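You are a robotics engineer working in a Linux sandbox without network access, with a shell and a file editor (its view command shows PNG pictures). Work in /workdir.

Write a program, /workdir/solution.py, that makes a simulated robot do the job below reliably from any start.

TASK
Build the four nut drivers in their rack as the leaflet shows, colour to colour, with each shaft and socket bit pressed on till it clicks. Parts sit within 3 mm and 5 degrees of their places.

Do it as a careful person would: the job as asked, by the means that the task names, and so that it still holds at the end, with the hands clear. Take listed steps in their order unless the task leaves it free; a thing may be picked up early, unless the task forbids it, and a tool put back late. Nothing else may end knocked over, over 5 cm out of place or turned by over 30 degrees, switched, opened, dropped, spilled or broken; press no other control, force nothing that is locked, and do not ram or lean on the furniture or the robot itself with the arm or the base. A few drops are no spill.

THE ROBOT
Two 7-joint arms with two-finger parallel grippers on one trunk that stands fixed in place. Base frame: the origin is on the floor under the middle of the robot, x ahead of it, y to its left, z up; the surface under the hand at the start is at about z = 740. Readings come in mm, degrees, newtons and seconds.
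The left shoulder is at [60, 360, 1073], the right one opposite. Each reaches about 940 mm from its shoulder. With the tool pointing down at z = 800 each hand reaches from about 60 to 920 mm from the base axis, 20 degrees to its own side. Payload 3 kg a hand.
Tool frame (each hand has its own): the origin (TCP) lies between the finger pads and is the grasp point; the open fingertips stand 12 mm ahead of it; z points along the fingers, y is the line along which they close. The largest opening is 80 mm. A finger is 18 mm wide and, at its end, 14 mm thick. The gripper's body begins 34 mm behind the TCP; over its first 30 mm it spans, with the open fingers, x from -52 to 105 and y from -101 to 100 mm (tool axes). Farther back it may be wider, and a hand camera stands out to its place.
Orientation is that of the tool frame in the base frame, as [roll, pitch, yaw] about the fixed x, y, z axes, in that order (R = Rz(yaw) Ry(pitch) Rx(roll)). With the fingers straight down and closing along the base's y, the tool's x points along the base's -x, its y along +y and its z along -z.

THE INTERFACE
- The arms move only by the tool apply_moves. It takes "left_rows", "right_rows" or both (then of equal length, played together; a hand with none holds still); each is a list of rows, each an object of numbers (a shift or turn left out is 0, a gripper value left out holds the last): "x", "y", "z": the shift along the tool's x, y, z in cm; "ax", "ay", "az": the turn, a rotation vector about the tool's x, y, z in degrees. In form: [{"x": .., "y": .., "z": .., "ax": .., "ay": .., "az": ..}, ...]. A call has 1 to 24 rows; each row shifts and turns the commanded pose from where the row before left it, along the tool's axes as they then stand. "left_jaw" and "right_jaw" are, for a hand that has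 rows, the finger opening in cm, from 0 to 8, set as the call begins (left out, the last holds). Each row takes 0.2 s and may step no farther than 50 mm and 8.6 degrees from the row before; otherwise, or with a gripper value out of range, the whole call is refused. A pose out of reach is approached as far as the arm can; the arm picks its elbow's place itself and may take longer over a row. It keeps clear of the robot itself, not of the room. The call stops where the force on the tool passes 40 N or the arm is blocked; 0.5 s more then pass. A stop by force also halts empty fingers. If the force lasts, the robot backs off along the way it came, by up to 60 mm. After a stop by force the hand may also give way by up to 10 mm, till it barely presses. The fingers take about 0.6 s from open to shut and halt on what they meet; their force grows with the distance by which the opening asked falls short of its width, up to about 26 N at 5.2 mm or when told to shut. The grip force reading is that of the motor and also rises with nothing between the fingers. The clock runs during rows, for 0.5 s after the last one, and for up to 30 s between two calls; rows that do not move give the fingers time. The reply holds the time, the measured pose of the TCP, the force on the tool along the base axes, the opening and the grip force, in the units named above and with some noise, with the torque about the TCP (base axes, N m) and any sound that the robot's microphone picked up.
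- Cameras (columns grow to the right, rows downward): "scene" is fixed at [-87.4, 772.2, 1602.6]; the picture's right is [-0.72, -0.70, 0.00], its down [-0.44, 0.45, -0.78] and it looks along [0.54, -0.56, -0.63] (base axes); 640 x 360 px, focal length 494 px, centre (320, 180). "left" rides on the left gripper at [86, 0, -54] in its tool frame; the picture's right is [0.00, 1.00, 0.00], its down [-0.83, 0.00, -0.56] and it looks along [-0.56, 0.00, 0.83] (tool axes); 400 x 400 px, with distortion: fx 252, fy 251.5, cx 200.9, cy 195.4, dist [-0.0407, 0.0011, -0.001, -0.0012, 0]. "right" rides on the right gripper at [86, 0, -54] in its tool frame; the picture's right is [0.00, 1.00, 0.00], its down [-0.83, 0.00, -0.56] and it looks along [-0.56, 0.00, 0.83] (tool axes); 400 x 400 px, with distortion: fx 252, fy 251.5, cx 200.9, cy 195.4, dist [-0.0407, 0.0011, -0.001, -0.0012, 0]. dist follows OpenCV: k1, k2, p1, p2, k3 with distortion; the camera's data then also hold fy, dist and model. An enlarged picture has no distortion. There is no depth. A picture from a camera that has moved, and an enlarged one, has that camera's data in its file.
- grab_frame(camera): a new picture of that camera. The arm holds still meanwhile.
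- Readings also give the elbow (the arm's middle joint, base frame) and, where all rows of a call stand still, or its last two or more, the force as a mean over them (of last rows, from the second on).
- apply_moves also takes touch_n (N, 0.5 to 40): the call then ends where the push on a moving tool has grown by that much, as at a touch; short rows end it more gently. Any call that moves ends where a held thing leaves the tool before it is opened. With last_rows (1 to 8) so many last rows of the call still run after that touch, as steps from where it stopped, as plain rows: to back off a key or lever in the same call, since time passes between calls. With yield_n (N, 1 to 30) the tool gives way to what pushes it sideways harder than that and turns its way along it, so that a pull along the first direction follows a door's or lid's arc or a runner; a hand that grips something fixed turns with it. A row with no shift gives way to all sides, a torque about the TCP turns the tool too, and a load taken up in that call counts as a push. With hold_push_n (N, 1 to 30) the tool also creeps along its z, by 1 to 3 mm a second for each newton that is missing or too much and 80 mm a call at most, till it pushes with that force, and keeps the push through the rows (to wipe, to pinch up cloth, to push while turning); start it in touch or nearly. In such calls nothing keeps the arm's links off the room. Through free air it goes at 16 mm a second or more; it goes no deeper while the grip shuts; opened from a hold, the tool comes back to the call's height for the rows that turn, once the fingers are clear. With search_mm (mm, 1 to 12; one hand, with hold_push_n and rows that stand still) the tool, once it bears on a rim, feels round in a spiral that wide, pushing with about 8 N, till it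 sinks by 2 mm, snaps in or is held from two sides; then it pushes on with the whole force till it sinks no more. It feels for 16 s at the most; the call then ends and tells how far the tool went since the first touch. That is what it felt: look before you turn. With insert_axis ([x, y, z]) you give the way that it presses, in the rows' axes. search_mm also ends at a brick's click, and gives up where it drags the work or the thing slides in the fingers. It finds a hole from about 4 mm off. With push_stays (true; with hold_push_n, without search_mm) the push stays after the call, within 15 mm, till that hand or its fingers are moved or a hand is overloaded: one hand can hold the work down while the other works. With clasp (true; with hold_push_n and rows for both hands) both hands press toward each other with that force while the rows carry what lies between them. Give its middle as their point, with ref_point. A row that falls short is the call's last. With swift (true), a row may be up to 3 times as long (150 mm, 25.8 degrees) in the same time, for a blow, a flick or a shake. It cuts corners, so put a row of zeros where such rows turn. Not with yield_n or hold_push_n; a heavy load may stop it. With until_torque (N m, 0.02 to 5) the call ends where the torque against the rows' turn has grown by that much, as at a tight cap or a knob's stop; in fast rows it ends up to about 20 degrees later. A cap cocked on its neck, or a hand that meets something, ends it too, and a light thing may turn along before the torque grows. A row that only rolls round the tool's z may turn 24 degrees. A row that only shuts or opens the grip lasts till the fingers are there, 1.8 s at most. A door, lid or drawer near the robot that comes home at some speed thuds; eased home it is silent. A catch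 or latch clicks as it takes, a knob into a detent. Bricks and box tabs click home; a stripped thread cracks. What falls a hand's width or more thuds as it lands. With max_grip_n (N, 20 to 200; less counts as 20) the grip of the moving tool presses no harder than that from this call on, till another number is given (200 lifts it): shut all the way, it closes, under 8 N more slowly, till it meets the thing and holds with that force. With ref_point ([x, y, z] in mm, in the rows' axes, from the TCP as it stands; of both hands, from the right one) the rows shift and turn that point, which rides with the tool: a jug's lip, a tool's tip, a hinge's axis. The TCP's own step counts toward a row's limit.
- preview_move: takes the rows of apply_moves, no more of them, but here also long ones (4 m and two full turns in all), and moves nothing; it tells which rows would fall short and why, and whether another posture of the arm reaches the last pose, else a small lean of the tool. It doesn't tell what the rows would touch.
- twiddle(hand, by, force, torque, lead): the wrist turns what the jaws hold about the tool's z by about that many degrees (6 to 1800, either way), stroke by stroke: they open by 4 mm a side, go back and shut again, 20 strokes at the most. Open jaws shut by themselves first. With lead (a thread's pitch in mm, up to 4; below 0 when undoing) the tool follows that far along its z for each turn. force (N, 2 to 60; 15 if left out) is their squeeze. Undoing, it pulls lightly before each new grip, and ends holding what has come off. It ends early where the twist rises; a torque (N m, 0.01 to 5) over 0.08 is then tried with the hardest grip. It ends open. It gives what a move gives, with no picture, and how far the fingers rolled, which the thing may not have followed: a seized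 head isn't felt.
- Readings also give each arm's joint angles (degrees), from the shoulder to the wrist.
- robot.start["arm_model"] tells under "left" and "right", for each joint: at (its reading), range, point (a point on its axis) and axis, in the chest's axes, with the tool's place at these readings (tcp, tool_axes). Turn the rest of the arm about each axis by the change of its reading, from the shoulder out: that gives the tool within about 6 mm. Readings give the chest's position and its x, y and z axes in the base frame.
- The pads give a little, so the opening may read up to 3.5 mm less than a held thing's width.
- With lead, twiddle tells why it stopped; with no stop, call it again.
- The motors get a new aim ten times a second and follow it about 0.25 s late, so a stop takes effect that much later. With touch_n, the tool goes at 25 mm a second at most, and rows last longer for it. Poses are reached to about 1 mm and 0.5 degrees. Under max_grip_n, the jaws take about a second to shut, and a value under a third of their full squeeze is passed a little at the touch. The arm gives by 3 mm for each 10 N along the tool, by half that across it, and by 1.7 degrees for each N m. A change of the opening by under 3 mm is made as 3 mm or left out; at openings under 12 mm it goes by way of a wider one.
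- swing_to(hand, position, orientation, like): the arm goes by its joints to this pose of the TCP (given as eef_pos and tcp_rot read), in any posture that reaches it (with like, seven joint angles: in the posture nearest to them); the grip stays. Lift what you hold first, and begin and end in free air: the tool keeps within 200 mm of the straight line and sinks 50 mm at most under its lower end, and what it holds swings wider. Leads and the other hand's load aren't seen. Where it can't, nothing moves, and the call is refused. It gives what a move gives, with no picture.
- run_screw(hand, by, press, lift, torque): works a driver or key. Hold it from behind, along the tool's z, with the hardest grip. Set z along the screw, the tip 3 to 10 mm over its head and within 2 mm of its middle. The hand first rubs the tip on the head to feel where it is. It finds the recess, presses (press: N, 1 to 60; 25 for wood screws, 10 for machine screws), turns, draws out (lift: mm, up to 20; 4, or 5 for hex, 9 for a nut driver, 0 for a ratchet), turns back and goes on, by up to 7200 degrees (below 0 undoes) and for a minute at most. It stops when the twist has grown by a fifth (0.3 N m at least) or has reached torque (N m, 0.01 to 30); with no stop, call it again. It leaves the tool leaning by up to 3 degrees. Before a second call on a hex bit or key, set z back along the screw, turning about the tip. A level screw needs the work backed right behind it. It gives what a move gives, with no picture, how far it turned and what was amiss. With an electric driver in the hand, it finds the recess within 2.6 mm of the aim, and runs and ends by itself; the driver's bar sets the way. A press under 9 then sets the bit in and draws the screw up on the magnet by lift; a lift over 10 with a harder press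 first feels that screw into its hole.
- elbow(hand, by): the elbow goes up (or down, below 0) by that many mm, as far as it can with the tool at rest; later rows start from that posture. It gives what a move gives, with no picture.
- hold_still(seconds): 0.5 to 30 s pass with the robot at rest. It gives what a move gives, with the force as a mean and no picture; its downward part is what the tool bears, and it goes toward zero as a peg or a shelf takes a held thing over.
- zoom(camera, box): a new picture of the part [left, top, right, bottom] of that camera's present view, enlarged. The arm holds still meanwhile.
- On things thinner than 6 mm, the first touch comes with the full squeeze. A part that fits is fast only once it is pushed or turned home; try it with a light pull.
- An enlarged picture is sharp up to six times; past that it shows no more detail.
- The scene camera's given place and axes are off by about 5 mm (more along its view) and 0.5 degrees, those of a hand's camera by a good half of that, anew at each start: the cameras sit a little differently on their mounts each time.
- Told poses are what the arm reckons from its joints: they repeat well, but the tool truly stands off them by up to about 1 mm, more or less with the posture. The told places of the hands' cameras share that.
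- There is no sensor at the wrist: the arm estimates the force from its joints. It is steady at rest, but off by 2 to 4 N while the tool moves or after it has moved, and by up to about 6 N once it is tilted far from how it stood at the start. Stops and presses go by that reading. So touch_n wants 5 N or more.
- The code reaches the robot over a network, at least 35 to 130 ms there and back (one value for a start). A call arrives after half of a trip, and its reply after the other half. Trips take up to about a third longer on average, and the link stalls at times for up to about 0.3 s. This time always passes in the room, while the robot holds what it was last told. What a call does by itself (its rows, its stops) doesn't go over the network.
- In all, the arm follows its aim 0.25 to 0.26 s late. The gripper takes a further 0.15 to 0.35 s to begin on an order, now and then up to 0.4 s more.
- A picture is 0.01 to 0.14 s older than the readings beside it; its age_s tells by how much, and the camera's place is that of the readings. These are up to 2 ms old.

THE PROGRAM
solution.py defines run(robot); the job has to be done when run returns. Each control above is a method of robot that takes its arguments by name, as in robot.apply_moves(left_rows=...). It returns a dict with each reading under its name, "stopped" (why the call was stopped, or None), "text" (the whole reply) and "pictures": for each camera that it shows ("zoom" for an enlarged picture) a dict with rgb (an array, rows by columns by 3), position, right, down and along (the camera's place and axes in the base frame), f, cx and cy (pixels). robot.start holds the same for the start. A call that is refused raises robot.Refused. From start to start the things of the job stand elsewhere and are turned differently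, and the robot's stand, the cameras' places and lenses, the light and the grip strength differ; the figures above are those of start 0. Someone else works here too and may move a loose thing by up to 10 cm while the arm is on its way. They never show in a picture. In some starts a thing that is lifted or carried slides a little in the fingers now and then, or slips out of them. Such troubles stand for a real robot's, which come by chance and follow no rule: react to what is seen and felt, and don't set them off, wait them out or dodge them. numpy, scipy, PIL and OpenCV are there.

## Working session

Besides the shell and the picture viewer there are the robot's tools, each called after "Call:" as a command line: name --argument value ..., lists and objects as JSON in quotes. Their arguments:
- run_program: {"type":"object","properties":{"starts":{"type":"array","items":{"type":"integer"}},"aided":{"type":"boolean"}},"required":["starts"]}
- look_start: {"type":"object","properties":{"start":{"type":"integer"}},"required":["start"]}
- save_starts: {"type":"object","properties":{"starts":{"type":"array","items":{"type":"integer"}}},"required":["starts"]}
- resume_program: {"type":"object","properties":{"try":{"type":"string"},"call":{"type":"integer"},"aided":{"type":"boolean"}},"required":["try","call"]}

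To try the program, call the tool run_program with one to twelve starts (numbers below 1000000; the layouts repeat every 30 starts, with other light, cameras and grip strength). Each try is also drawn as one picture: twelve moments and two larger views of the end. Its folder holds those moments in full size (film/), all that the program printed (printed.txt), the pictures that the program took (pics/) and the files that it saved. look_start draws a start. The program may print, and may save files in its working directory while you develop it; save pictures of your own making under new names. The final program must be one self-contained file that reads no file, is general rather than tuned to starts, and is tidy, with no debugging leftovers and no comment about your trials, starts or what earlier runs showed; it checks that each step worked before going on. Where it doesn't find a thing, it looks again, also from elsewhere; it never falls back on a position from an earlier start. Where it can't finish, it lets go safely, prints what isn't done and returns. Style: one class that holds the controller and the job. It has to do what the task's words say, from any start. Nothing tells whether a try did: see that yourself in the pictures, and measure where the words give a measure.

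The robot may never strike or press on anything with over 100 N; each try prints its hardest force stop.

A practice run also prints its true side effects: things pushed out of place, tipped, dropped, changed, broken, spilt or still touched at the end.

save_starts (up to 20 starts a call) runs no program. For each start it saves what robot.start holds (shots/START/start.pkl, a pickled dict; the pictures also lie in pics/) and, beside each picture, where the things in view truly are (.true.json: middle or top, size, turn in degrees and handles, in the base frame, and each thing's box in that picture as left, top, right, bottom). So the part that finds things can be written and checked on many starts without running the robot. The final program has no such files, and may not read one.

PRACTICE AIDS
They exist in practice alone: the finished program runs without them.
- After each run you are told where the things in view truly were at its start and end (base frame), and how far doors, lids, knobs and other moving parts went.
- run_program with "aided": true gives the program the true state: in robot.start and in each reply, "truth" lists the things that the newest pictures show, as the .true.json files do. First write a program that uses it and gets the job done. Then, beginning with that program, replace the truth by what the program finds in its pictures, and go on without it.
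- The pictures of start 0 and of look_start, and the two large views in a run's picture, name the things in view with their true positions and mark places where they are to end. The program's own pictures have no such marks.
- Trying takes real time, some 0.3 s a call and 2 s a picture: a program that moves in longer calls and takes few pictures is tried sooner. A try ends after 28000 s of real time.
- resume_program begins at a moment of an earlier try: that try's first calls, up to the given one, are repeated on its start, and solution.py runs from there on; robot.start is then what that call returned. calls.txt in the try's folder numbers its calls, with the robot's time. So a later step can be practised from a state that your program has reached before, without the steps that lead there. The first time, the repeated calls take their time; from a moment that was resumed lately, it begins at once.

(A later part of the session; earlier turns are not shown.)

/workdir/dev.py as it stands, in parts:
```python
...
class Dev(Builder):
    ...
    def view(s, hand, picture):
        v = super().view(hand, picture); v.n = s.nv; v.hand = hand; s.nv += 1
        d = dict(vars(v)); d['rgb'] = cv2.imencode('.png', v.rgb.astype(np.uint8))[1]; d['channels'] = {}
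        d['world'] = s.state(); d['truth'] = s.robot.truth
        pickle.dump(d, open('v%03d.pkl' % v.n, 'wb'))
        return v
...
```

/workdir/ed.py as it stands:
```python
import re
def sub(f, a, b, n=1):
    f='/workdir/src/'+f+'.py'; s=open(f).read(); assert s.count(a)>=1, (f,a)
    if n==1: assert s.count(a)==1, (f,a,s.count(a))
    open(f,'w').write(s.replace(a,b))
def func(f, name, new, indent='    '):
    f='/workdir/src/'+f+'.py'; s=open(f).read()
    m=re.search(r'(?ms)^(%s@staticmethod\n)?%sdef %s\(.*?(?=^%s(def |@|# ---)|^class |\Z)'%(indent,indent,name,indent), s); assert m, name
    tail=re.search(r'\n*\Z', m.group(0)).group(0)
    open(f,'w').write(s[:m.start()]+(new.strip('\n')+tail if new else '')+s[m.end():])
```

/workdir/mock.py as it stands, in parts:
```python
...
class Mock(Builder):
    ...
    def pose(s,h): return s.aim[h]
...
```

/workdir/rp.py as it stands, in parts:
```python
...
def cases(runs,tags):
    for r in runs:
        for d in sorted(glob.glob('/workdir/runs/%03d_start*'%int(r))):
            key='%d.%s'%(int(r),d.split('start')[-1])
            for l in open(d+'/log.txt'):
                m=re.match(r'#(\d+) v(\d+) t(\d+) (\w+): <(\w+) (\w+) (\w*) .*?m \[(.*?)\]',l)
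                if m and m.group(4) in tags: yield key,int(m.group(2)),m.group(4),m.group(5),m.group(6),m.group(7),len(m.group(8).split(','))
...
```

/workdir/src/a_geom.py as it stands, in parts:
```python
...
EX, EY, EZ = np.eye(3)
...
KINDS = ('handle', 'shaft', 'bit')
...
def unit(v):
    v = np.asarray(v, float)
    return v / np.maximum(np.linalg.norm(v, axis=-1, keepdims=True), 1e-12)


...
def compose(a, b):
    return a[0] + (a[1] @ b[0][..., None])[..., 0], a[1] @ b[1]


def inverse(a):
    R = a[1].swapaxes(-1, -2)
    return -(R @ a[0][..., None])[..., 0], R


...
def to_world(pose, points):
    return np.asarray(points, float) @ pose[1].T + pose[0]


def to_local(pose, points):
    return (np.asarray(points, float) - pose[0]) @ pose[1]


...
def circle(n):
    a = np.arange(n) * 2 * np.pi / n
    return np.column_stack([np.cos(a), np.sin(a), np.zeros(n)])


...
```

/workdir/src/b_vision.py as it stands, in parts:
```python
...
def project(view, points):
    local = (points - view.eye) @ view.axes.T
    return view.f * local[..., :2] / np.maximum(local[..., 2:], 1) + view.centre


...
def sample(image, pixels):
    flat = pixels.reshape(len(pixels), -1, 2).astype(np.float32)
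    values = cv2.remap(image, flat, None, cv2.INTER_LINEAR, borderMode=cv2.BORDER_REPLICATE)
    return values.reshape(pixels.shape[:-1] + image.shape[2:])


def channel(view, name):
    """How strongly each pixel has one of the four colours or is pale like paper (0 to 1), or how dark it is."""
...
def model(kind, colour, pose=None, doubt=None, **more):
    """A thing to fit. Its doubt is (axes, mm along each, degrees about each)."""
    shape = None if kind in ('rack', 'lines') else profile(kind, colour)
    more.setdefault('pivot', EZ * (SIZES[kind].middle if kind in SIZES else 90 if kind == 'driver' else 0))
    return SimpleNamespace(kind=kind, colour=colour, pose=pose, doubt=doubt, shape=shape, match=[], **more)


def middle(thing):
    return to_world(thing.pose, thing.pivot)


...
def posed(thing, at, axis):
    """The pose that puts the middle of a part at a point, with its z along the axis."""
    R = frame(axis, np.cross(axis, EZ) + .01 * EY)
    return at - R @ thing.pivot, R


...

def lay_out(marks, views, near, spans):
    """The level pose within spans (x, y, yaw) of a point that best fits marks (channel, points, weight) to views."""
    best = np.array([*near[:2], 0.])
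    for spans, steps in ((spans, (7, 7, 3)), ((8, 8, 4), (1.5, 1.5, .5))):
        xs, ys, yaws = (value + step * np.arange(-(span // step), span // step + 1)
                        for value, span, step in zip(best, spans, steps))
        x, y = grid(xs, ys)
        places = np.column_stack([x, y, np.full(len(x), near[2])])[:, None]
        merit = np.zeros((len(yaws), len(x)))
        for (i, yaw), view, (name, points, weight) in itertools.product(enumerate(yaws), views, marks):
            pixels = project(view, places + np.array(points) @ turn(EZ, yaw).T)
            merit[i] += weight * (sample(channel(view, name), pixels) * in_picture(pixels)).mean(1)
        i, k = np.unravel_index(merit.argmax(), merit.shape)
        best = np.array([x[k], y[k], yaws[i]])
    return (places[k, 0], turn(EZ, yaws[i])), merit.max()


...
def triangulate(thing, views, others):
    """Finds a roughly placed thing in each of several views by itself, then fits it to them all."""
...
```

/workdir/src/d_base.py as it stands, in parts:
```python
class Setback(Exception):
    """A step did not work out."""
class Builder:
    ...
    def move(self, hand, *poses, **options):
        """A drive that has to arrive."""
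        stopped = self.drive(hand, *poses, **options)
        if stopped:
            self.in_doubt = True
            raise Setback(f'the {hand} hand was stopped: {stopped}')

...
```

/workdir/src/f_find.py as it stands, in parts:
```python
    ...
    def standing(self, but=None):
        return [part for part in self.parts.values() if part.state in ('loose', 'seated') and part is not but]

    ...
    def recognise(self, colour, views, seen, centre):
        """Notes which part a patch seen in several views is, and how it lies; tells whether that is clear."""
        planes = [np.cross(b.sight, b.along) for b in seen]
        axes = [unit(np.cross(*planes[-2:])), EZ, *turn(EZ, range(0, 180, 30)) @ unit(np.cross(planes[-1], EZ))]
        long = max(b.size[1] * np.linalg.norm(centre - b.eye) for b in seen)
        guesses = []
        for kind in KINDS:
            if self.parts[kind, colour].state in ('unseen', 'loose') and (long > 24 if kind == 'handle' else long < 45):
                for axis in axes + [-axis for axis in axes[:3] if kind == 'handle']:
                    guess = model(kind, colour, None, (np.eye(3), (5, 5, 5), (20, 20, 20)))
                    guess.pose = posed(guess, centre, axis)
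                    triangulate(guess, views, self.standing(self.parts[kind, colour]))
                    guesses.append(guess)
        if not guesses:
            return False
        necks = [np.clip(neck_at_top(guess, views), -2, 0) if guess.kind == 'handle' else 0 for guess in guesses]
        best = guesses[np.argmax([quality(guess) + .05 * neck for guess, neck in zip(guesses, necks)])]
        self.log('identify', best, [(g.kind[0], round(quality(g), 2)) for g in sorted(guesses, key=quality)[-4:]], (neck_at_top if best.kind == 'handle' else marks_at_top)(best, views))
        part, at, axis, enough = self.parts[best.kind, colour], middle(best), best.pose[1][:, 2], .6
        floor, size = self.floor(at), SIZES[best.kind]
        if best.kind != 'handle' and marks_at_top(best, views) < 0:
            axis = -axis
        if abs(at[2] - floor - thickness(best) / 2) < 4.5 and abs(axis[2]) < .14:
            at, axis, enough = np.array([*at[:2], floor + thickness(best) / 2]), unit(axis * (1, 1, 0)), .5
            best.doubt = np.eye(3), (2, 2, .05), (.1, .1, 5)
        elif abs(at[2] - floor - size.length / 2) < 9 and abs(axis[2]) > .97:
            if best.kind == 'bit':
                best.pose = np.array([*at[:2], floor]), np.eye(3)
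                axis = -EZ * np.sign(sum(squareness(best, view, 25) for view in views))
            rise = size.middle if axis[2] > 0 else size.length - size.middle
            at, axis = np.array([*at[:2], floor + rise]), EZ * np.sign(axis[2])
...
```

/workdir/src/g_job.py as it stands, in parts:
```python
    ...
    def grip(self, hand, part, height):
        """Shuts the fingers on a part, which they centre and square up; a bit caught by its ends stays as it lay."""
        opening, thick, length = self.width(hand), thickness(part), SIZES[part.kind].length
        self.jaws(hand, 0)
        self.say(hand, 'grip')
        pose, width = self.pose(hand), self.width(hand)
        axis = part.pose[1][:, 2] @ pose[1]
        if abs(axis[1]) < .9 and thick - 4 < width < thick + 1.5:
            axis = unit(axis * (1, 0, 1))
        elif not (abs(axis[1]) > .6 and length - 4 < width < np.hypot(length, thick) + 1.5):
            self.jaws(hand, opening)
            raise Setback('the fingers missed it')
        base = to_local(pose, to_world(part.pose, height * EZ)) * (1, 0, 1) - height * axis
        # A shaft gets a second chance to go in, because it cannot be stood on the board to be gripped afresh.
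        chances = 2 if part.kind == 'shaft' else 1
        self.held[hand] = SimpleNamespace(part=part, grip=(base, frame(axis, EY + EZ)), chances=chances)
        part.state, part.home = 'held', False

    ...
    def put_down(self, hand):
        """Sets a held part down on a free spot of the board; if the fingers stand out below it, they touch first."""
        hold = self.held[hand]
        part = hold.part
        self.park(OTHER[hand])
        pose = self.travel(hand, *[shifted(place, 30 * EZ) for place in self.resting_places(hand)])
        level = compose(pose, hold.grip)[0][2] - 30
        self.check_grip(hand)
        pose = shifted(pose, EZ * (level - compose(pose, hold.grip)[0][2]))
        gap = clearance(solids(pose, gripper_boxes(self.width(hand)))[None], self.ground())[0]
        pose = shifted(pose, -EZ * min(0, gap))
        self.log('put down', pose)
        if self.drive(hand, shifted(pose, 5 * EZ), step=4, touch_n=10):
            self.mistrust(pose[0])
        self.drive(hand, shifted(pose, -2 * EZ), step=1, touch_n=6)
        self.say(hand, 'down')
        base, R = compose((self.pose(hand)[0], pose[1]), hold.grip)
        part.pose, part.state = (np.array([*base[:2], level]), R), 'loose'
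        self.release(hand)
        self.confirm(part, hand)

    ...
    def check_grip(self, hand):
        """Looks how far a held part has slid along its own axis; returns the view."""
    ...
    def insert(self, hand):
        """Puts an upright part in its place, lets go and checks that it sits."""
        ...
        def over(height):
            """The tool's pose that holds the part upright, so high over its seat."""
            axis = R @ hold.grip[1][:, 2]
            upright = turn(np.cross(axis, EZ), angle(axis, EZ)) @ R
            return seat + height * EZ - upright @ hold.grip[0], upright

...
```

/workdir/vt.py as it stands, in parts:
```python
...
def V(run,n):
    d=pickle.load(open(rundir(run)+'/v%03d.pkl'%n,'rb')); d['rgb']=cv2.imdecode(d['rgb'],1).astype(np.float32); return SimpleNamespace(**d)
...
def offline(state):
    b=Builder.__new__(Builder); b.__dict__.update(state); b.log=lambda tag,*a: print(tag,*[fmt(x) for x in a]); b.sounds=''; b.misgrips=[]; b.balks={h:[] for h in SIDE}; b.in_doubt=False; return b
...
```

```bash
cd /workdir; export OMP_NUM_THREADS=1; python sm.py 35.161 430 1600 "SETBACK|grip: (l|r)|put down|found|plan|down|refit|STOPPED" | cut -c1-230 | tail -90
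```

```text
#1076 v255 t1453 refit: <green bit loose [371.3 -75.5 756.5] ax [-0.3 -0.9 -0.0] m [np.float64(0.8)]> ([374.9 -65.7 756.6] [-179.8 -89.7 -111.2]) TRUE [371.0, -77.0, 757.0] tilt 90 err [-0.1 0.0 -0.4]
#1076 v255 t1453 refit: <green bit loose [371.3 -75.5 756.5] ax [-0.3 -0.9 -0.0] m [np.float64(0.8)]> ([375.1 -65.2 756.6] [-179.8 -89.7 -111.2]) TRUE [371.0, -77.0, 757.0] tilt 90 err [-0.1 0.0 -0.4]
#1083 v255 t1461 grip: left [370.0 -77.0 763.1] [179.9 -12.4 68.6] F [1.3 -0.2 3.6] w 14.8 snap
#1090 v256 t1471 put down: ([415.4 220.5 763.1] [180. -11.9 179.7])
#1092 v256 t1475 down: left [415.5 220.3 764.7] [180.0 -12.0 179.6] F [2.8 1.7 3.8] w 14.7 snap STOP6
#1096 v257 t1478 refit: <green bit loose [414.5 220.1 756.6] ax [1. -0.0 -0.] m [np.float64(0.8)]> ([402.7 220.3 756.6] [-90. 45.6 -90.3]) TRUE [416.0, 221.0, 757.0] tilt 90 err [0. -0.9 -0.3]
#1096 v257 t1478 refit: <green bit loose [414.5 220.1 756.6] ax [1. -0.0 -0.] m [np.float64(0.8)]> ([403.7 220.3 756.6] [-90. 45.6 -90.3]) TRUE [416.0, 221.0, 757.0] tilt 90 err [0. -0.9 -0.3]
#1096 v257 t1478 plan: <green bit loose [414.5 220.1 756.6] ax [1. -0.0 -0.] m [np.float64(0.8)]> right True -1.0 ([404.8 220.2 762.6] [180. -0.1 179.]) 27.3 1.3 [1.3 0. 6.] TRUE [416.0, 221.0, 757.0] tilt 90 err [0. -0.9 -0.3]
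#1102 v258 t1488 refit: <green bit loose [416.2 220.0 756.6] ax [1. 0.0 -0.] m [np.float64(0.9)]> ([403.5 220.3 756.6] [-90.2 45.6 -91.1]) TRUE [416.0, 221.0, 757.0] tilt 90 err [1.7 -0.9 -0.3]
#1102 v258 t1488 refit: <green bit loose [416.3 220.0 756.6] ax [1. 0.0 -0.] m [np.float64(0.9)]> ([405.5 220.2 756.6] [-90.2 45.6 -91.1]) TRUE [416.0, 221.0, 757.0] tilt 90 err [1.8 -0.9 -0.3]
#1105 v258 t1492 grip: right [406.4 219.5 762.2] [179.8 -0.3 -179.7] F [2.0 0.9 0.3] w 14.8 snap
#1119 v260 t1544 grip: left [471.3 120.3 1040.3] [173.6 -0.3 0.1] F [3.7 -0.6 2.9] w 14.5 snap
#1122 v260 t1547 SETBACK: build the right hand has no clear way
#1145 v264 t1579 plan: <blue bit loose [402.2 88.3 758.1] ax [0.9 0.3 -0.] m []> left False -12.5 ([414.0 92.4 762.6] [180. -0. -160.6]) 30.2 23.5 [23.5 0. 4.5] TRUE [404.0, 88.0, 758.0] tilt 90 err [-0.2 0.8 0.1]
#1150 v265 t1589 refit: <blue bit loose [402.6 87.2 758.0] ax [0.9 0.3 -0.] m [np.float64(0.9)]> ([391.9 84.6 758.1] [-177.5 -90. 16.8]) TRUE [404.0, 88.0, 758.0] tilt 90 err [0.0 -0.2 0.0]
#1150 v265 t1589 refit: <blue bit loose [402.6 87.2 758.0] ax [0.9 0.3 -0.] m [np.float64(0.9)]> ([391.9 84.6 758.1] [-177.5 -90. 16.8]) TRUE [404.0, 88.0, 758.0] tilt 90 err [0.0 -0.2 0.0]
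#1154 v265 t1594 grip: left [414.0 90.7 762.2] [-179.8 -0.3 -160.4] F [2.9 1.5 3.4] w 17.1 snap
#1160 v266 t1601 put down: ([424.7 80.5 762.2] [180. -0.1 179.7])
#1162 v266 t1606 down: left [424.8 80.6 761.4] [-180.0 0.0 179.5] F [1.2 -0.4 6.5] w 17.1 snap
#1166 v267 t1609 refit: <blue bit loose [413.3 85.1 758.0] ax [1. -0.0 0.] m [np.float64(0.8)]> ([401.9 80.7 758.1] [-90. 45. -90.3]) TRUE [415.0, 86.0, 758.0] tilt 90 err [-0.1 -0.8 0.0]
#1166 v267 t1609 refit: <blue bit loose [413.3 85.1 758.0] ax [1. -0.0 0.] m [np.float64(0.8)]> ([401.4 80.7 758.1] [-90. 45. -90.3]) TRUE [415.0, 86.0, 758.0] tilt 90 err [-0.1 -0.8 0.0]
#1166 v267 t1609 plan: <blue bit loose [413.3 85.1 758.0] ax [1. -0.0 0.] m [np.float64(0.8)]> left True -1.4 ([403.6 85.4 762.5] [-180. 0. 178.1]) 30.2 1.3 [1.3 0. 4.5] TRUE [415.0, 86.0, 758.0] tilt 90 err [-0.1 -0.8 0.0]
#1171 v268 t1613 refit: <blue bit loose [413.1 85.0 758.0] ax [1. -0.0 -0.] m [np.float64(0.8)]> ([402.3 85.5 758.0] [-90. 45. -91.9]) TRUE [415.0, 86.0, 758.0] tilt 90 err [-0.3 -0.9 0.0]
#1171 v268 t1613 refit: <blue bit loose [413.1 85.0 758.0] ax [1. -0.0 -0.] m [np.float64(0.8)]> ([402.3 85.5 758.0] [-90. 45. -91.9]) TRUE [415.0, 86.0, 758.0] tilt 90 err [-0.3 -0.9 0.0]
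#1174 v268 t1618 grip: left [403.6 85.4 762.6] [179.8 0.2 178.4] F [2.7 0.6 4.2] w 17.6 snap
#1189 v270 t1641 grip: right [470.2 104.8 931.9] [178.8 -0.5 -180.0] F [0.9 1.6 -0.1] w 17.3 snap
#1225 v276 t1684 refit: <red handle seated [495.3 26.3 802.9] ax [0. -0. 1.] m [np.float64(0.5)]> ([495.4 25.6 762.] [0. 0. 0.5]) TRUE [495.0, 26.0, 808.0] tilt 180 err [0.3 0.3 -0.0]
#1225 v276 t1684 refit: <yellow handle seated [493.9 -38.5 802.9] ax [0. -0.0 1.] m [np.float64(0.7)]> ([496.0 -38.3 762.] [0. 0. 0.5]) TRUE [495.0, -39.0, 808.0] tilt 0 err [-1.0 0.4 -0.0]
#1225 v276 t1684 refit: <green handle seated [494.1 -102.4 802.9] ax [0. 0. 1.] m [np.float64(0.8)]> ([496.6 -102.3 762.] [0. 0. 0.5]) TRUE [494.0, -102.0, 808.0] tilt 0 err [0.1 -0.4 -0.0]
#1225 v276 t1684 refit: <blue handle seated [495.0 -166. 803.] ax [-0. -0. 1.] m [np.float64(0.8)]> ([497.1 -166.3 762.] [0. 0. 0.5]) TRUE [495.0, -167.0, 808.0] tilt 0 err [0. 0.9 -0.]
#1239 v287 t1693 plan: <red shaft loose [412.6 -40.2 796.] ax [-0. 0. 1.] m [np.float64(0.7)]> right True 1.8 ([412.6 -40.2 813.] [-180. 0. 180.]) 23.8 64 [-0. 0. 64.] TRUE [412.0, -39.0, 797.0] tilt 0 err [0.6 -1.2 0.]
#1244 v288 t1703 refit: <red shaft loose [413.4 -40.2 795.9] ax [-0. 0. 1.] m [np.float64(0.7)]> ([412.6 -40.2 749.] [-0. -0. -0.1]) TRUE [412.0, -39.0, 797.0] tilt 0 err [1.4 -1.2 -0.0]
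#1247 v288 t1709 grip: right [413.8 -40.4 813.0] [-179.8 0.2 -180.0] F [1.8 1.4 0.6] w 11.1 snap
#1282 v297 t1740 SETBACK: build it does not go in
#1315 v306 t1770 SETBACK: build it does not go in
#1322 v307 t1781 put down: ([415.2 80.1 812.7] [179.9 -1.5 179.7])
#1324 v307 t1785 down: right [415.6 80.4 812.5] [-180.0 -1.6 179.8] F [0.9 -0.2 5.8] w 11.1
#1328 v308 t1789 refit: <red shaft loose [413.8 79.9 795.9] ax [-0. 0. 1.] m [np.float64(0.7)]> ([414.7 80.8 749.] [-0. 0. -0.4]) TRUE [412.0, 81.0, 797.0] tilt 0 err [1.8 -1.0 -0.0]
#1333 v310 t1793 refit: <red handle seated [496.6 27.1 802.9] ax [-0. -0. 1.] m [np.float64(0.5)]> ([496.1 25.8 762.] [0. 0. 0.]) TRUE [495.0, 26.0, 808.0] tilt 180 err [1.6 1.1 -0.0]
#1333 v310 t1793 refit: <yellow handle seated [494.2 -38.4 802.9] ax [0. -0.0 1.] m [np.float64(0.7)]> ([496.1 -38.1 762.] [0. 0. 0.]) TRUE [495.0, -39.0, 808.0] tilt 0 err [-0.7 0.4 -0.0]
#1333 v310 t1793 refit: <green handle seated [494.2 -102.1 802.9] ax [0. -0. 1.] m [np.float64(0.8)]> ([496.1 -102.1 762.] [0. 0. 0.]) TRUE [494.0, -102.0, 808.0] tilt 0 err [0.2 -0.1 -0.0]
#1333 v310 t1793 refit: <blue handle seated [495.2 -165.8 803.] ax [-0. -0. 1.] m [np.float64(0.8)]> ([496.1 -166.1 762.] [0. 0. 0.]) TRUE [495.0, -167.0, 808.0] tilt 0 err [0.2 1.1 -0.]
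#1354 v324 t1812 found: <red shaft [411.6 81.4 796.] ax [0. 0. 1.] m [np.float64(0.8), np.float64(0.8)]> TRUE [412.0, 81.0, 797.0] tilt 0 err [-0.3 0.4 -0.]
#1354 v324 t1812 plan: <red shaft loose [411.6 81.4 796.] ax [0. 0. 1.] m [np.float64(0.7)]> right True 1.3 ([411.6 81.4 813.] [-180. -0. -180.]) 23.8 64 [0. 0. 64.] TRUE [412.0, 81.0, 797.0] tilt 0 err [-0.3 0.4 -0.]
#1359 v325 t1823 refit: <red shaft loose [413.5 79.6 795.9] ax [-0. 0.0 1.] m [np.float64(0.7)]> ([411.6 81.4 749.] [-0. 0. -0.6]) TRUE [412.0, 81.0, 797.0] tilt 0 err [1.5 -1.3 -0.0]
#1366 v325 t1832 grip: right [414.0 79.5 812.7] [-179.8 -0.1 -180.0] F [2.1 1.0 1.6] w 11.1
#1398 v334 t1860 SETBACK: build it does not go in
#1428 v343 t1888 SETBACK: build it does not go in
#1435 v344 t1899 put down: ([416.2 80.0 811.8] [180. -1.9 179.7])
#1437 v344 t1904 down: right [417.0 80.0 812.6] [-179.9 -1.8 179.5] F [1.1 1.3 1.8] w 11.1 STOP7
#1441 v345 t1906 refit: <red shaft loose [427.3 81.7 796.0] ax [-0. 0. 1.] m [np.float64(0.2)]> ([415.1 80.5 749.] [-0. 0. -0.1]) TRUE [463.0, 86.0, 755.0] tilt 90 err [-35.6 -4.2 42.0]
#1441 v345 t1906 SETBACK: build it is not where it was
#1447 v347 t1912 refit: <red handle seated [498.1 27.3 802.9] ax [0. -0. 1.] m [np.float64(0.6)]> ([495.7 27.6 762.] [0. 0. 0.5]) TRUE [495.0, 26.0, 808.0] tilt 180 err [3.2 1.3 -0.0]
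#1447 v347 t1912 refit: <yellow handle seated [493.7 -38.8 802.9] ax [0. -0.0 1.] m [np.float64(0.7)]> ([496.3 -36.3 762.] [0. 0. 0.5]) TRUE [495.0, -39.0, 808.0] tilt 0 err [-1.2 0.1 -0.0]
#1447 v347 t1912 refit: <green handle seated [493.9 -102.3 802.9] ax [0. -0. 1.] m [np.float64(0.8)]> ([496.8 -100.3 762.] [0. 0. 0.5]) TRUE [494.0, -102.0, 808.0] tilt 0 err [-0.1 -0.3 -0.0]
#1447 v347 t1912 refit: <blue handle seated [494.9 -165.9 802.9] ax [-0. 0. 1.] m [np.float64(0.8)]> ([497.4 -164.3 762.] [0. 0. 0.5]) TRUE [495.0, -167.0, 808.0] tilt 0 err [-0.0 1.0 -0.0]
#1468 v361 t1929 found: <red shaft [461.8 86.4 754.9] ax [0.9 0.1 0.] m [np.float64(0.8), np.float64(0.9)]> TRUE [463.0, 86.0, 755.0] tilt 90 err [-0.1 0.5 -0.1]
#1468 v361 t1929 plan: <red shaft loose [461.8 86.4 754.9] ax [0.9 0.1 0.] m [np.float64(0.2)]> left False -13.7 ([445.9 84.6 762.4] [180. 0. 171.5]) 29.0 31.0 [29.9 -8.0 7.5] TRUE [463.0, 86.0, 755.0] tilt 90 err [-0.1 0.5 -0.1]
#1472 v362 t1938 refit: <red shaft loose [462.6 85.4 754.8] ax [1. 0.0 0.] m [np.float64(0.7)]> ([415.1 81.0 754.8] [-0.7 -90. -172.8]) TRUE [463.0, 86.0, 755.0] tilt 90 err [0.6 -0.5 -0.1]
#1472 v362 t1938 refit: <red shaft loose [462.6 85.4 754.8] ax [1. 0.0 0.] m [np.float64(0.7)]> ([415.6 81.1 754.8] [-0.7 -90. -172.8]) TRUE [463.0, 86.0, 755.0] tilt 90 err [0.6 -0.5 -0.1]
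#1475 v362 t1943 grip: left [446.4 84.1 762.5] [180.0 -0.1 169.9] F [0.6 0.8 4.2] w 10.8
#1481 v363 t1951 put down: ([331.9 -158.9 762.5] [180. -0.1 179.7])
#1483 v363 t1956 down: left [331.4 -159.2 762.6] [-179.9 0.0 179.6] F [2.5 -0.7 3.1] w 10.7 STOP8
#1487 v364 t1959 refit: <red shaft loose [347.0 -154.9 754.8] ax [1. -0.0 -0.] m [np.float64(0.7)]> ([303.3 -159.0 754.9] [-90. 45. -90.3]) TRUE [348.0, -154.0, 755.0] tilt 90 err [0.0 -0.9 -0.1]
#1487 v364 t1959 refit: <red shaft loose [359.3 -155.3 754.8] ax [1. -0.0 0.] m [np.float64(0.2)]> ([324.3 -159.1 754.9] [-90. 45. -90.3]) TRUE [348.0, -154.0, 755.0] tilt 90 err [12.3 -1.3 -0.1]
#1487 v364 t1959 plan: <red shaft loose [347.0 -154.9 754.8] ax [1. -0.0 -0.] m [np.float64(0.2)]> left True -2.1 ([339.0 -154.7 762.8] [180. -0.1 179.2]) 23.8 39.0 [39. 0. 8.] TRUE [348.0, -154.0, 755.0] tilt 90 err [0.0 -0.9 -0.
#1490 v365 t1961 refit: <red shaft loose [347.1 -154.8 754.7] ax [1. 0.0 -0.0] m [np.float64(0.8)]> ([300.0 -154.2 754.9] [-90.2 45. -90.9]) TRUE [348.0, -154.0, 755.0] tilt 90 err [0.1 -0.8 -0.2]
#1490 v365 t1961 refit: <red shaft loose [347.1 -154.8 754.7] ax [1. 0.0 -0.0] m [np.float64(0.8)]> ([300.0 -154.2 754.9] [-90.2 45. -90.9]) TRUE [348.0, -154.0, 755.0] tilt 90 err [0.1 -0.8 -0.2]
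#1493 v365 t1966 grip: left [339.2 -154.7 762.4] [-179.9 -0.5 -179.6] F [1.5 0.4 3.3] w 10.8
#1511 v367 t1995 grip: right [421.2 -18.3 1043.4] [177.8 0.0 -179.9] F [1.8 0.9 1.6] w 11.1
#1518 v0 t2005 STOPPED: swing_to stopped (right hand): the held thing left the tool; the commanded pose is now the measured one [1.7, 0.2, 1.6] [1.6, 1.4, 1.2]
#1518 v367 t2005 SETBACK: build it slipped out of the fingers
#1537 v372 t2034 found: <red shaft [394.2 -46.0 754.9] ax [0.1 -0.9 -0.] m [np.float64(0.7), np.float64(0.9)]> TRUE [395.0, -46.0, 755.0] tilt 90 err [-0.6 -0.9 -0.1]
#1537 v372 t2034 plan: <red shaft loose [394.2 -46.0 754.9] ax [0.1 -0.9 -0.] m [np.float64(0.4), np.float64(0.8)]> left False -19.9 ([394.2 -46.0 764.4] [-180. -12. -50.]) 36.0 47.0 [-41.7 -23.5 0.8] TRUE [395.0, -46.0, 755.0] ti
#1543 v373 t2050 refit: <red shaft loose [395.3 -44.1 754.8] ax [0.1 -0.9 0.] m [np.float64(0.9)]> ([386.0 0.2 754.9] [-179.1 -90. -80.9]) TRUE [395.0, -46.0, 755.0] tilt 90 err [0.5 0.8 -0.1]
#1543 v373 t2050 refit: <red shaft loose [395.3 -44.1 754.8] ax [0.1 -0.9 0.] m [np.float64(0.9)]> ([385.7 2.2 754.9] [-179.1 -90. -80.9]) TRUE [395.0, -46.0, 755.0] tilt 90 err [0.5 0.8 -0.1]
#1546 v373 t2054 grip: left [400.6 -44.1 765.6] [-179.7 -12.3 -50.8] F [12.0 0.8 2.2] w 17.6 thud
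#1547 v373 t2056 SETBACK: build the fingers missed it
#1558 v376 t2073 found: <red shaft [403.9 -40.4 754.9] ax [0.3 -0.9 0.] m [np.float64(0.9), np.float64(0.9)]> TRUE [405.0, -41.0, 755.0] tilt 90 err [-0.6 -0.3 -0.1]
#1558 v376 t2073 plan: <red shaft loose [403.9 -40.4 754.9] ax [0.3 -0.9 0.] m [np.float64(0.9)]> left False -19.8 ([400.8 -33.0 764.4] [-180. 12. 143.1]) 36.0 39.0 [35.0 19.5 2.2] TRUE [405.0, -41.0, 755.0] tilt 90 err [-0.6 -0.3
#1566 v377 t2088 grip: left [405.5 -30.6 764.3] [179.7 12.2 142.7] F [10.9 3.0 2.8] w 14.0 thud
#1567 v377 t2090 SETBACK: build the fingers missed it
#1579 v380 t2106 found: <red shaft [418.1 -38.5 754.9] ax [0.6 -0.7 0.] m [np.float64(0.8), np.float64(0.8)]> TRUE [419.0, -39.0, 755.0] tilt 90 err [-0.1 -0.2 -0.1]
#1579 v380 t2106 plan: <red shaft loose [418.1 -38.5 754.9] ax [0.6 -0.7 0.] m [np.float64(0.9)]> left False -16.3 ([418.1 -38.5 764.4] [-180. 12. 163.7]) 36.0 47.0 [41.7 23.5 0.8] TRUE [419.0, -39.0, 755.0] tilt 90 err [-0.1 -0.2
#1584 v381 t2117 refit: <red shaft loose [417.6 -38.2 754.8] ax [0.6 -0.7 -0.] m [np.float64(0.7)]> ([385.6 -4.5 754.9] [-1. -90. 134.7]) TRUE [419.0, -39.0, 755.0] tilt 90 err [-0.6 0.0 -0.1]
#1584 v381 t2117 refit: <red shaft loose [417.6 -38.2 754.8] ax [0.6 -0.7 -0.] m [np.float64(0.7)]> ([385.6 -4.5 754.9] [-1. -90. 134.7]) TRUE [419.0, -39.0, 755.0] tilt 90 err [-0.6 0.0 -0.1]
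#1587 v381 t2122 grip: left [417.9 -39.0 764.7] [-180.0 12.2 162.1] F [3.7 0.3 3.8] w 20.7 thud
#1588 v381 t2123 SETBACK: build the fingers missed it
#1600 v384 t2139 found: <red shaft [418.0 -37.8 754.9] ax [0.6 -0.7 0.] m [np.float64(0.8), np.float64(0.8)]> TRUE [419.0, -38.0, 755.0] tilt 90 err [-0.3 -0.5 -0.1]
#1600 v384 t2139 plan: <red shaft loose [418.0 -37.8 754.9] ax [0.6 -0.7 0.] m [np.float64(0.7)]> right False -17.2 ([406.9 -26.2 762.4] [-180. 0. 163.7]) 36.0 31.0 [26.8 15.5 7.5] TRUE [419.0, -38.0, 755.0] tilt 90 err [-0.3 -0.5
```

```bash
cd /workdir; export OMP_NUM_THREADS=1; python vt.py 35.161 4 370-385; python sm.py 35.161 1600 1800 | cut -c1-230 | tail -20; grep -h "missed it" -B1 runs/03[0-5]*/log.txt | grep "grip:" | cut -c1-150
```

```text
#1613 v385 t2159 SETBACK: build the fingers missed it
#1619 v386 t2165 strays: <red shaft unseen [419.5 -38.5 754.8] ax [0.7 -0.7 0.] m [np.float64(0.7)]> [[0.2 [418.8 -37.5 757.]]] TRUE [419.0, -37.0, 755.0] tilt 90 err [1.2 -2.2 -0.1]
#1625 v388 t2174 identify: <red shaft [418.1 -36.5 756.0] ax [0.6 -0.7 0.] m [np.float64(0.8), np.float64(0.8)]> [[b 0.3] [b 0.3] [s 0.8] [s 0.8]] 0.7 TRUE [419.0, -37.0, 755.0] tilt 90 err [-0.1 -0.2 1.0]
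#1625 v388 t2174 found: <red shaft [418.1 -36.5 754.9] ax [0.6 -0.7 0.] m [np.float64(0.8), np.float64(0.8)]> TRUE [419.0, -37.0, 755.0] tilt 90 err [-0.1 -0.2 -0.1]
#1630 v390 t2182 refit: <red handle seated [497.2 26.4 802.9] ax [0. -0. 1.] m [np.float64(0.5)]> ([495.8 27.5 762.] [0. 0. 0.5]) TRUE [495.0, 26.0, 808.0] tilt 180 err [2.2 0.4 -0.0]
#1630 v390 t2182 refit: <yellow handle seated [494.4 -38.4 802.9] ax [0. -0.0 1.] m [np.float64(0.7)]> ([496.4 -36.4 762.] [0. 0. 0.5]) TRUE [495.0, -38.0, 808.0] tilt 0 err [-0.5 -0.5 -0.0]
#1630 v390 t2182 refit: <green handle seated [494.6 -102.2 802.9] ax [0. -0. 1.] m [np.float64(0.8)]> ([496.9 -100.4 762.] [0. 0. 0.5]) TRUE [495.0, -102.0, 808.0] tilt 0 err [-0.3 -0.2 -0.0]
#1630 v390 t2182 refit: <blue handle seated [495.5 -165.9 802.9] ax [-0. 0. 1.] m [np.float64(0.8)]> ([497.5 -164.4 762.] [0. 0. 0.5]) TRUE [495.0, -166.0, 808.0] tilt 0 err [0.5 0.0 -0.0]
#1630 v390 t2182 rack: ([495.4 -70.0 749.] [0. 0. -0.4]) ([496.7 -68.4 749.] [0. 0. 0.5]) 4 4.4
#1632 v391 t2184 sits: <yellow handle [495.6 -38.5 802.1] ax [0. 0. 1.] m [np.float64(0.8)]> [-0.0 -0.6 -0.9] [0.8 0.3] TRUE [495.0, -38.0, 808.0] tilt 0 err [0.6 -0.5 -0.9]
#1633 v392 t2184 sits: <green handle [494.7 -101.8 803.1] ax [-0.0 0.0 1.] m [np.float64(0.8)]> [-0.1 -0.0 0.1] [0.8 0.4] TRUE [495.0, -102.0, 808.0] tilt 0 err [-0.3 0.1 0.1]
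#1634 v393 t2184 sits: <red handle [494.5 25.8 833.8] ax [0. -0. 1.] m [np.float64(0.8)]> [-1.7 0.0 30.8] [0.7 0.8] TRUE [495.0, 26.0, 808.0] tilt 180 err [-0.4 -0.1 30.8]
#1635 v394 t2184 sits: <blue handle [495.1 -165.0 804.2] ax [-0.0 0.0 1.] m [np.float64(0.8)]> [0.9 0.5 1.2] [0.8 0.4] TRUE [495.0, -166.0, 808.0] tilt 0 err [0.0 0.9 1.2]
#1636 v395 t2184 sits: <yellow shaft [496.6 -38.7 869.3] ax [-0. -0. 1.] m [np.float64(0.8)]> [1.0 -0.4 0.3] [0.8 0.2] TRUE [495.0, -38.0, 870.0] tilt 0 err [1.6 -0.7 0.3]
#1637 v396 t2184 sits: <green shaft [495.3 -102.0 868.8] ax [-0. 0.0 1.] m [np.float64(0.9)]> [0.2 -0.4 -0.1] [0.9 0.3] TRUE [495.0, -102.0, 870.0] tilt 0 err [0.3 -0.0 -0.1]
#1638 v397 t2184 sits: <blue shaft [495.3 -165.4 869.9] ax [-0. 0. 1.] m [np.float64(0.9)]> [0.8 0.5 0.9] [0.9 0.3] TRUE [495.0, -166.0, 870.0] tilt 0 err [0.3 0.5 0.9]
#1639 v398 t2184 sits: <yellow bit [496.0 -38.7 920.3] ax [-0.0 -0. 1.] m [np.float64(0.9)]> [0.5 -0.6 -0.6] [0.9 0.9] TRUE [495.0, -38.0, 923.0] tilt 0 err [1.0 -0.7 -1.1]
#1640 v399 t2184 sits: <green bit [494.6 -101.8 920.7] ax [-0.0 0. 1.] m [np.float64(0.9)]> [-0.4 0.1 -0.2] [0.9 0.9] TRUE [495.0, -102.0, 923.0] tilt 0 err [-0.3 0.1 -0.7]
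#1641 v400 t2184 sits: <blue bit [494.9 -165.0 921.2] ax [-0.0 0.0 1.] m [np.float64(0.9)]> [0.3 0.9 0.2] [0.9 0.9] TRUE [496.0, -166.0, 923.0] tilt 1 err [-1.0 0.9 -0.3]
#1645 v401 t2193 sits: <red handle [495.7 26.2 801.8] ax [-0.0 -0.0 1.] m [np.float64(0.6)]> [0.3 0.7 -1.1] [0.6 0.4] TRUE [495.0, 26.0, 808.0] tilt 180 err [0.6 0.2 -1.1]
#953 v237 t1466 grip: left [623.30 -197.40 902.50] [-163.60 0.20 179.80] F [-0.50 -3.10 -1.00] w 17.90 J [34 50 13 71  3 48 39] snapthud  
#421 v88 t692 grip: right [469.60 -18.50 767.40] [180.00 -36.20 -28.90] F [-4.70 -2.20 6.90] w 13.30 J [ 37  32   8 125 -78  40 -38] snap  
#1546 v373 t2054 grip: left [400.60 -44.10 765.60] [-179.70 -12.30 -50.80] F [12.00 0.80 2.20] w 17.60 J [  42   31    3  135  -25    2 -161] thud  
#1566 v377 t2088 grip: left [405.50 -30.60 764.30] [179.70 12.20 142.70] F [10.90 3.00 2.80] w 14.00 J [ 45  30  -1 136 -33   2  40] thud  
#1587 v381 t2122 grip: left [417.90 -39.00 764.70] [-180.00 12.20 162.10] F [3.70 0.30 3.80] w 20.70 J [ 41  31   3 131 -44  10  68] thud  
#1612 v385 t2158 grip: right [407.40 -28.10 762.60] [-179.60 0.20 164.80] F [0.20 1.30 1.30] w 19.10 J [ 28  27  13 138 -22  17  75] thud  
```

View /tmp/m.png

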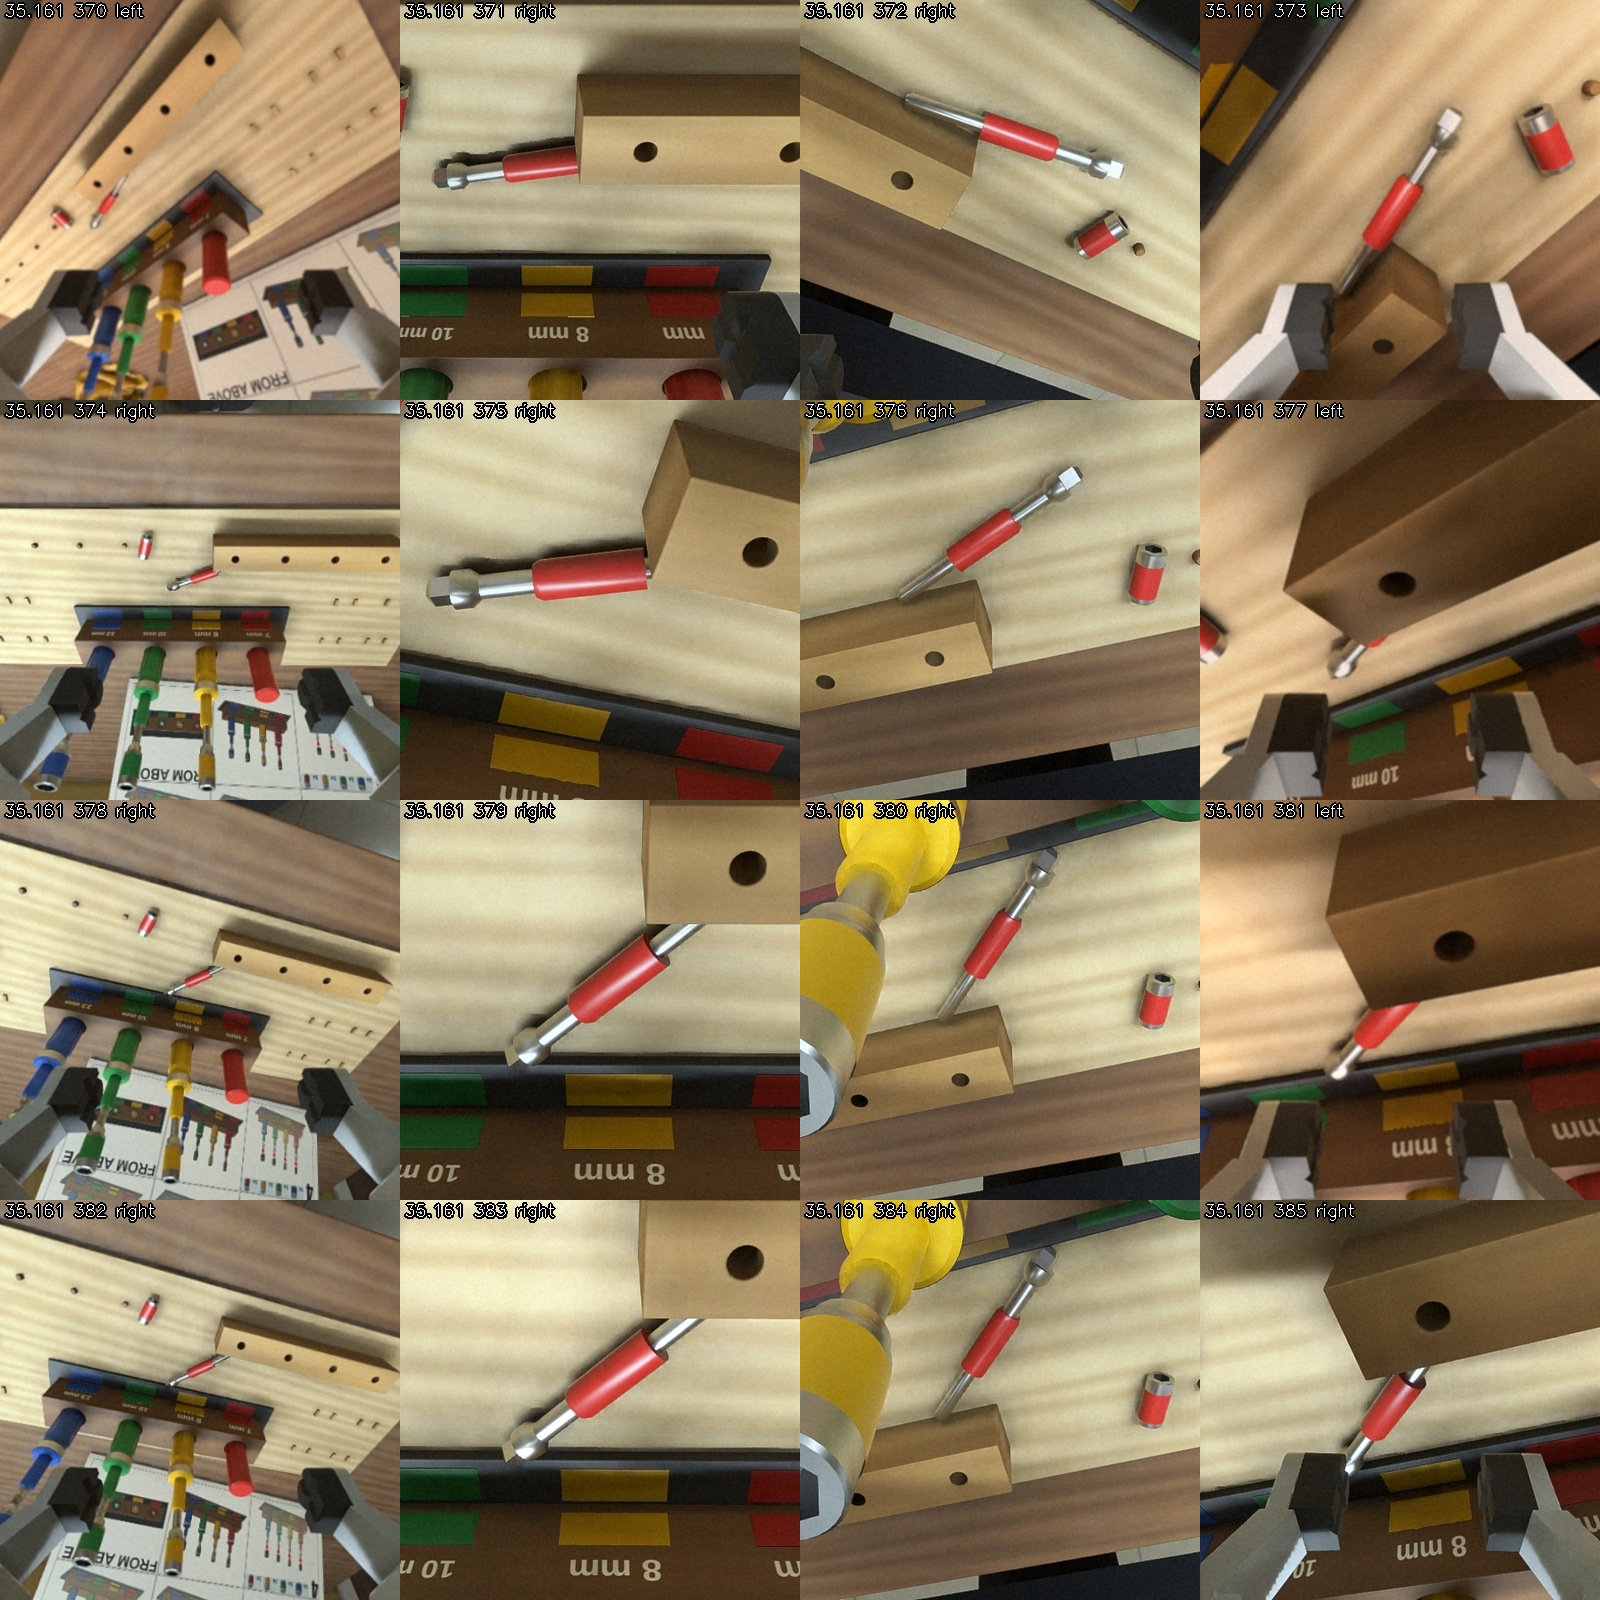

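```bash
cd /workdir; export OMP_NUM_THREADS=1; cat > /tmp/e.py <<'E'
from ed import *
sub('b_vision', '''def lay_out(marks''', '''def collar_shows(handle, view):
    """Whether a handle seen from its top has a band without colour where its collar should be."""
    ring, colour = circle(36), channel(view, handle.colour)
    facing = 13 * ring[ring @ unit(to_local(handle.pose, view.eye) * (1, 1, 0)) > .6]
    bands = (to_world(handle.pose, facing + np.linspace(*span, 6)[:, None, None] * EZ) for span in ((84, 88), (40, 65)))
    collar, body = (sample(colour, project(view, band)).mean() for band in bands)
    return collar < .7 * body


def lay_out(marks''')
sub('f_find', '''        guesses = []
        for kind in KINDS:
            if self.parts[kind, colour].state in ('unseen', 'loose') and (long > 24 if kind == 'handle' else long < 45):
                for axis in axes + [-axis for axis in axes[:3] if kind == 'handle']:
                    guess = model(kind, colour, None, (np.eye(3), (5, 5, 5), (20, 20, 20)))
                    guess.pose = posed(guess, centre, axis)
                    triangulate(guess, views, self.standing(self.parts[kind, colour]))
                    guesses.append(guess)
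        if not guesses:
            return False
''', '''        guesses = []

        def add_guess(kind, at, axis):
            guess = model(kind, colour, None, (np.eye(3), (5, 5, 5), (20, 20, 20)))
            guess.pose = posed(guess, at, axis)
            triangulate(guess, views, self.standing(self.parts[kind, colour]))
            guesses.append(guess)

        for kind in KINDS:
            if self.parts[kind, colour].state in ('unseen', 'loose') and (long > 24 if kind == 'handle' else long < 45):
                for axis in axes + [-axis for axis in axes[:3] if kind == 'handle']:
                    add_guess(kind, centre, axis)
        if not guesses:
            return False
        best = max(guesses, key=quality)
        for by in (0, 10) if best.kind == 'handle' else ():
            add_guess(best.kind, middle(best) + by * best.pose[1][:, 2], -best.pose[1][:, 2])
''')
sub('g_job', '''        """Shuts the fingers on a part, which they centre and square up; a bit caught by its ends stays as it lay."""
''', '''        """Shuts the fingers on a part, which they centre and square up; a bit caught by its ends stays as it lay.

        A long part may be kept askew by what it lies against, till it is lifted."""
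''')
sub('g_job', "thick - 4 < width < thick + 1.5:", "thick - 4 < width < thick + 1.5 + 22 * abs(axis[1]) * (part.kind != 'bit'):")
sub('g_job', '''            self.check_grip(hand)
            self.move(hand, over(depth + 10), step=8)
''', '''            view = self.check_grip(hand)
            if part.kind == 'handle' and not collar_shows(part, view):
                hold.grip = compose(inverse(self.pose(hand)), posed(part, middle(part), -part.pose[1][:, 2]))
                raise Setback('it is the wrong way up')
            self.move(hand, over(depth + 10), step=8)
''')
E
PYTHONPATH=. python /tmp/e.py; cat > /tmp/c.py <<'E'
import sys; sys.path.insert(0,'/workdir'); A=sys.argv[1:]; sys.argv=['vt.py']
from rp import *
def ratio(handle, view):
    ring, colour = circle(36), channel(view, handle.colour)
    facing = 13 * ring[ring @ unit(to_local(handle.pose, view.eye) * (1, 1, 0)) > .6]
    bands = (to_world(handle.pose, facing + np.linspace(*span, 6)[:, None, None] * EZ) for span in ((84, 88), (40, 65)))
    collar, body = (sample(colour, project(view, band)).mean() for band in bands)
    return collar/body
R=[]
for key,n,tag,colour,kind,state,nv in cases(A[0].split(','),['slid']):
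    if kind!='handle': continue
    v=V(key,n); b=offline(v.world); hand=v.hand; hold=b.held[hand]; part=hold.part
    if hold.grip[1][2,2]>=-.8: continue
    b.log=lambda *a: None; b.close_up=lambda *a: v
    b.check_grip(hand); R.append((round(float(ratio(part,v)),2),key,n,colour,bool(collar_shows(part,v))))
print(len(R),sorted(R)[::-1][:10])
E
(python /tmp/c.py 35,34,30,28 > /tmp/b1.txt 2>&1 &); python /tmp/c.py 31,29,27 > /tmp/b2.txt 2>&1; sleep 20; cat /tmp/b1.txt /tmp/b2.txt
```

```text
203 [(1.08, '35.161', 60, 'red', False), (0.54, '30.47', 175, 'green', True), (0.25, '35.169', 33, 'blue', True), (0.24, '28.76', 58, 'blue', True), (0.24, '28.63', 63, 'blue', True), (0.17, '28.78', 57, 'blue', True), (0.14, '30.40', 64, 'green', True), (0.14, '30.33', 74, 'green', True), (0.14, '30.30', 45, 'green', True), (0.13, '28.80', 152, 'blue', True)]
155 [(0.65, '29.80', 32, 'yellow', True), (0.32, '29.76', 89, 'yellow', True), (0.22, '31.62', 30, 'blue', True), (0.2, '29.76', 62, 'yellow', True), (0.18, '31.55', 27, 'blue', True), (0.17, '27.38', 31, 'yellow', True), (0.16, '29.78', 52, 'blue', True), (0.15, '31.68', 34, 'yellow', True), (0.15, '29.82', 195, 'yellow', True), (0.14, '27.35', 30, 'yellow', True)]
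```

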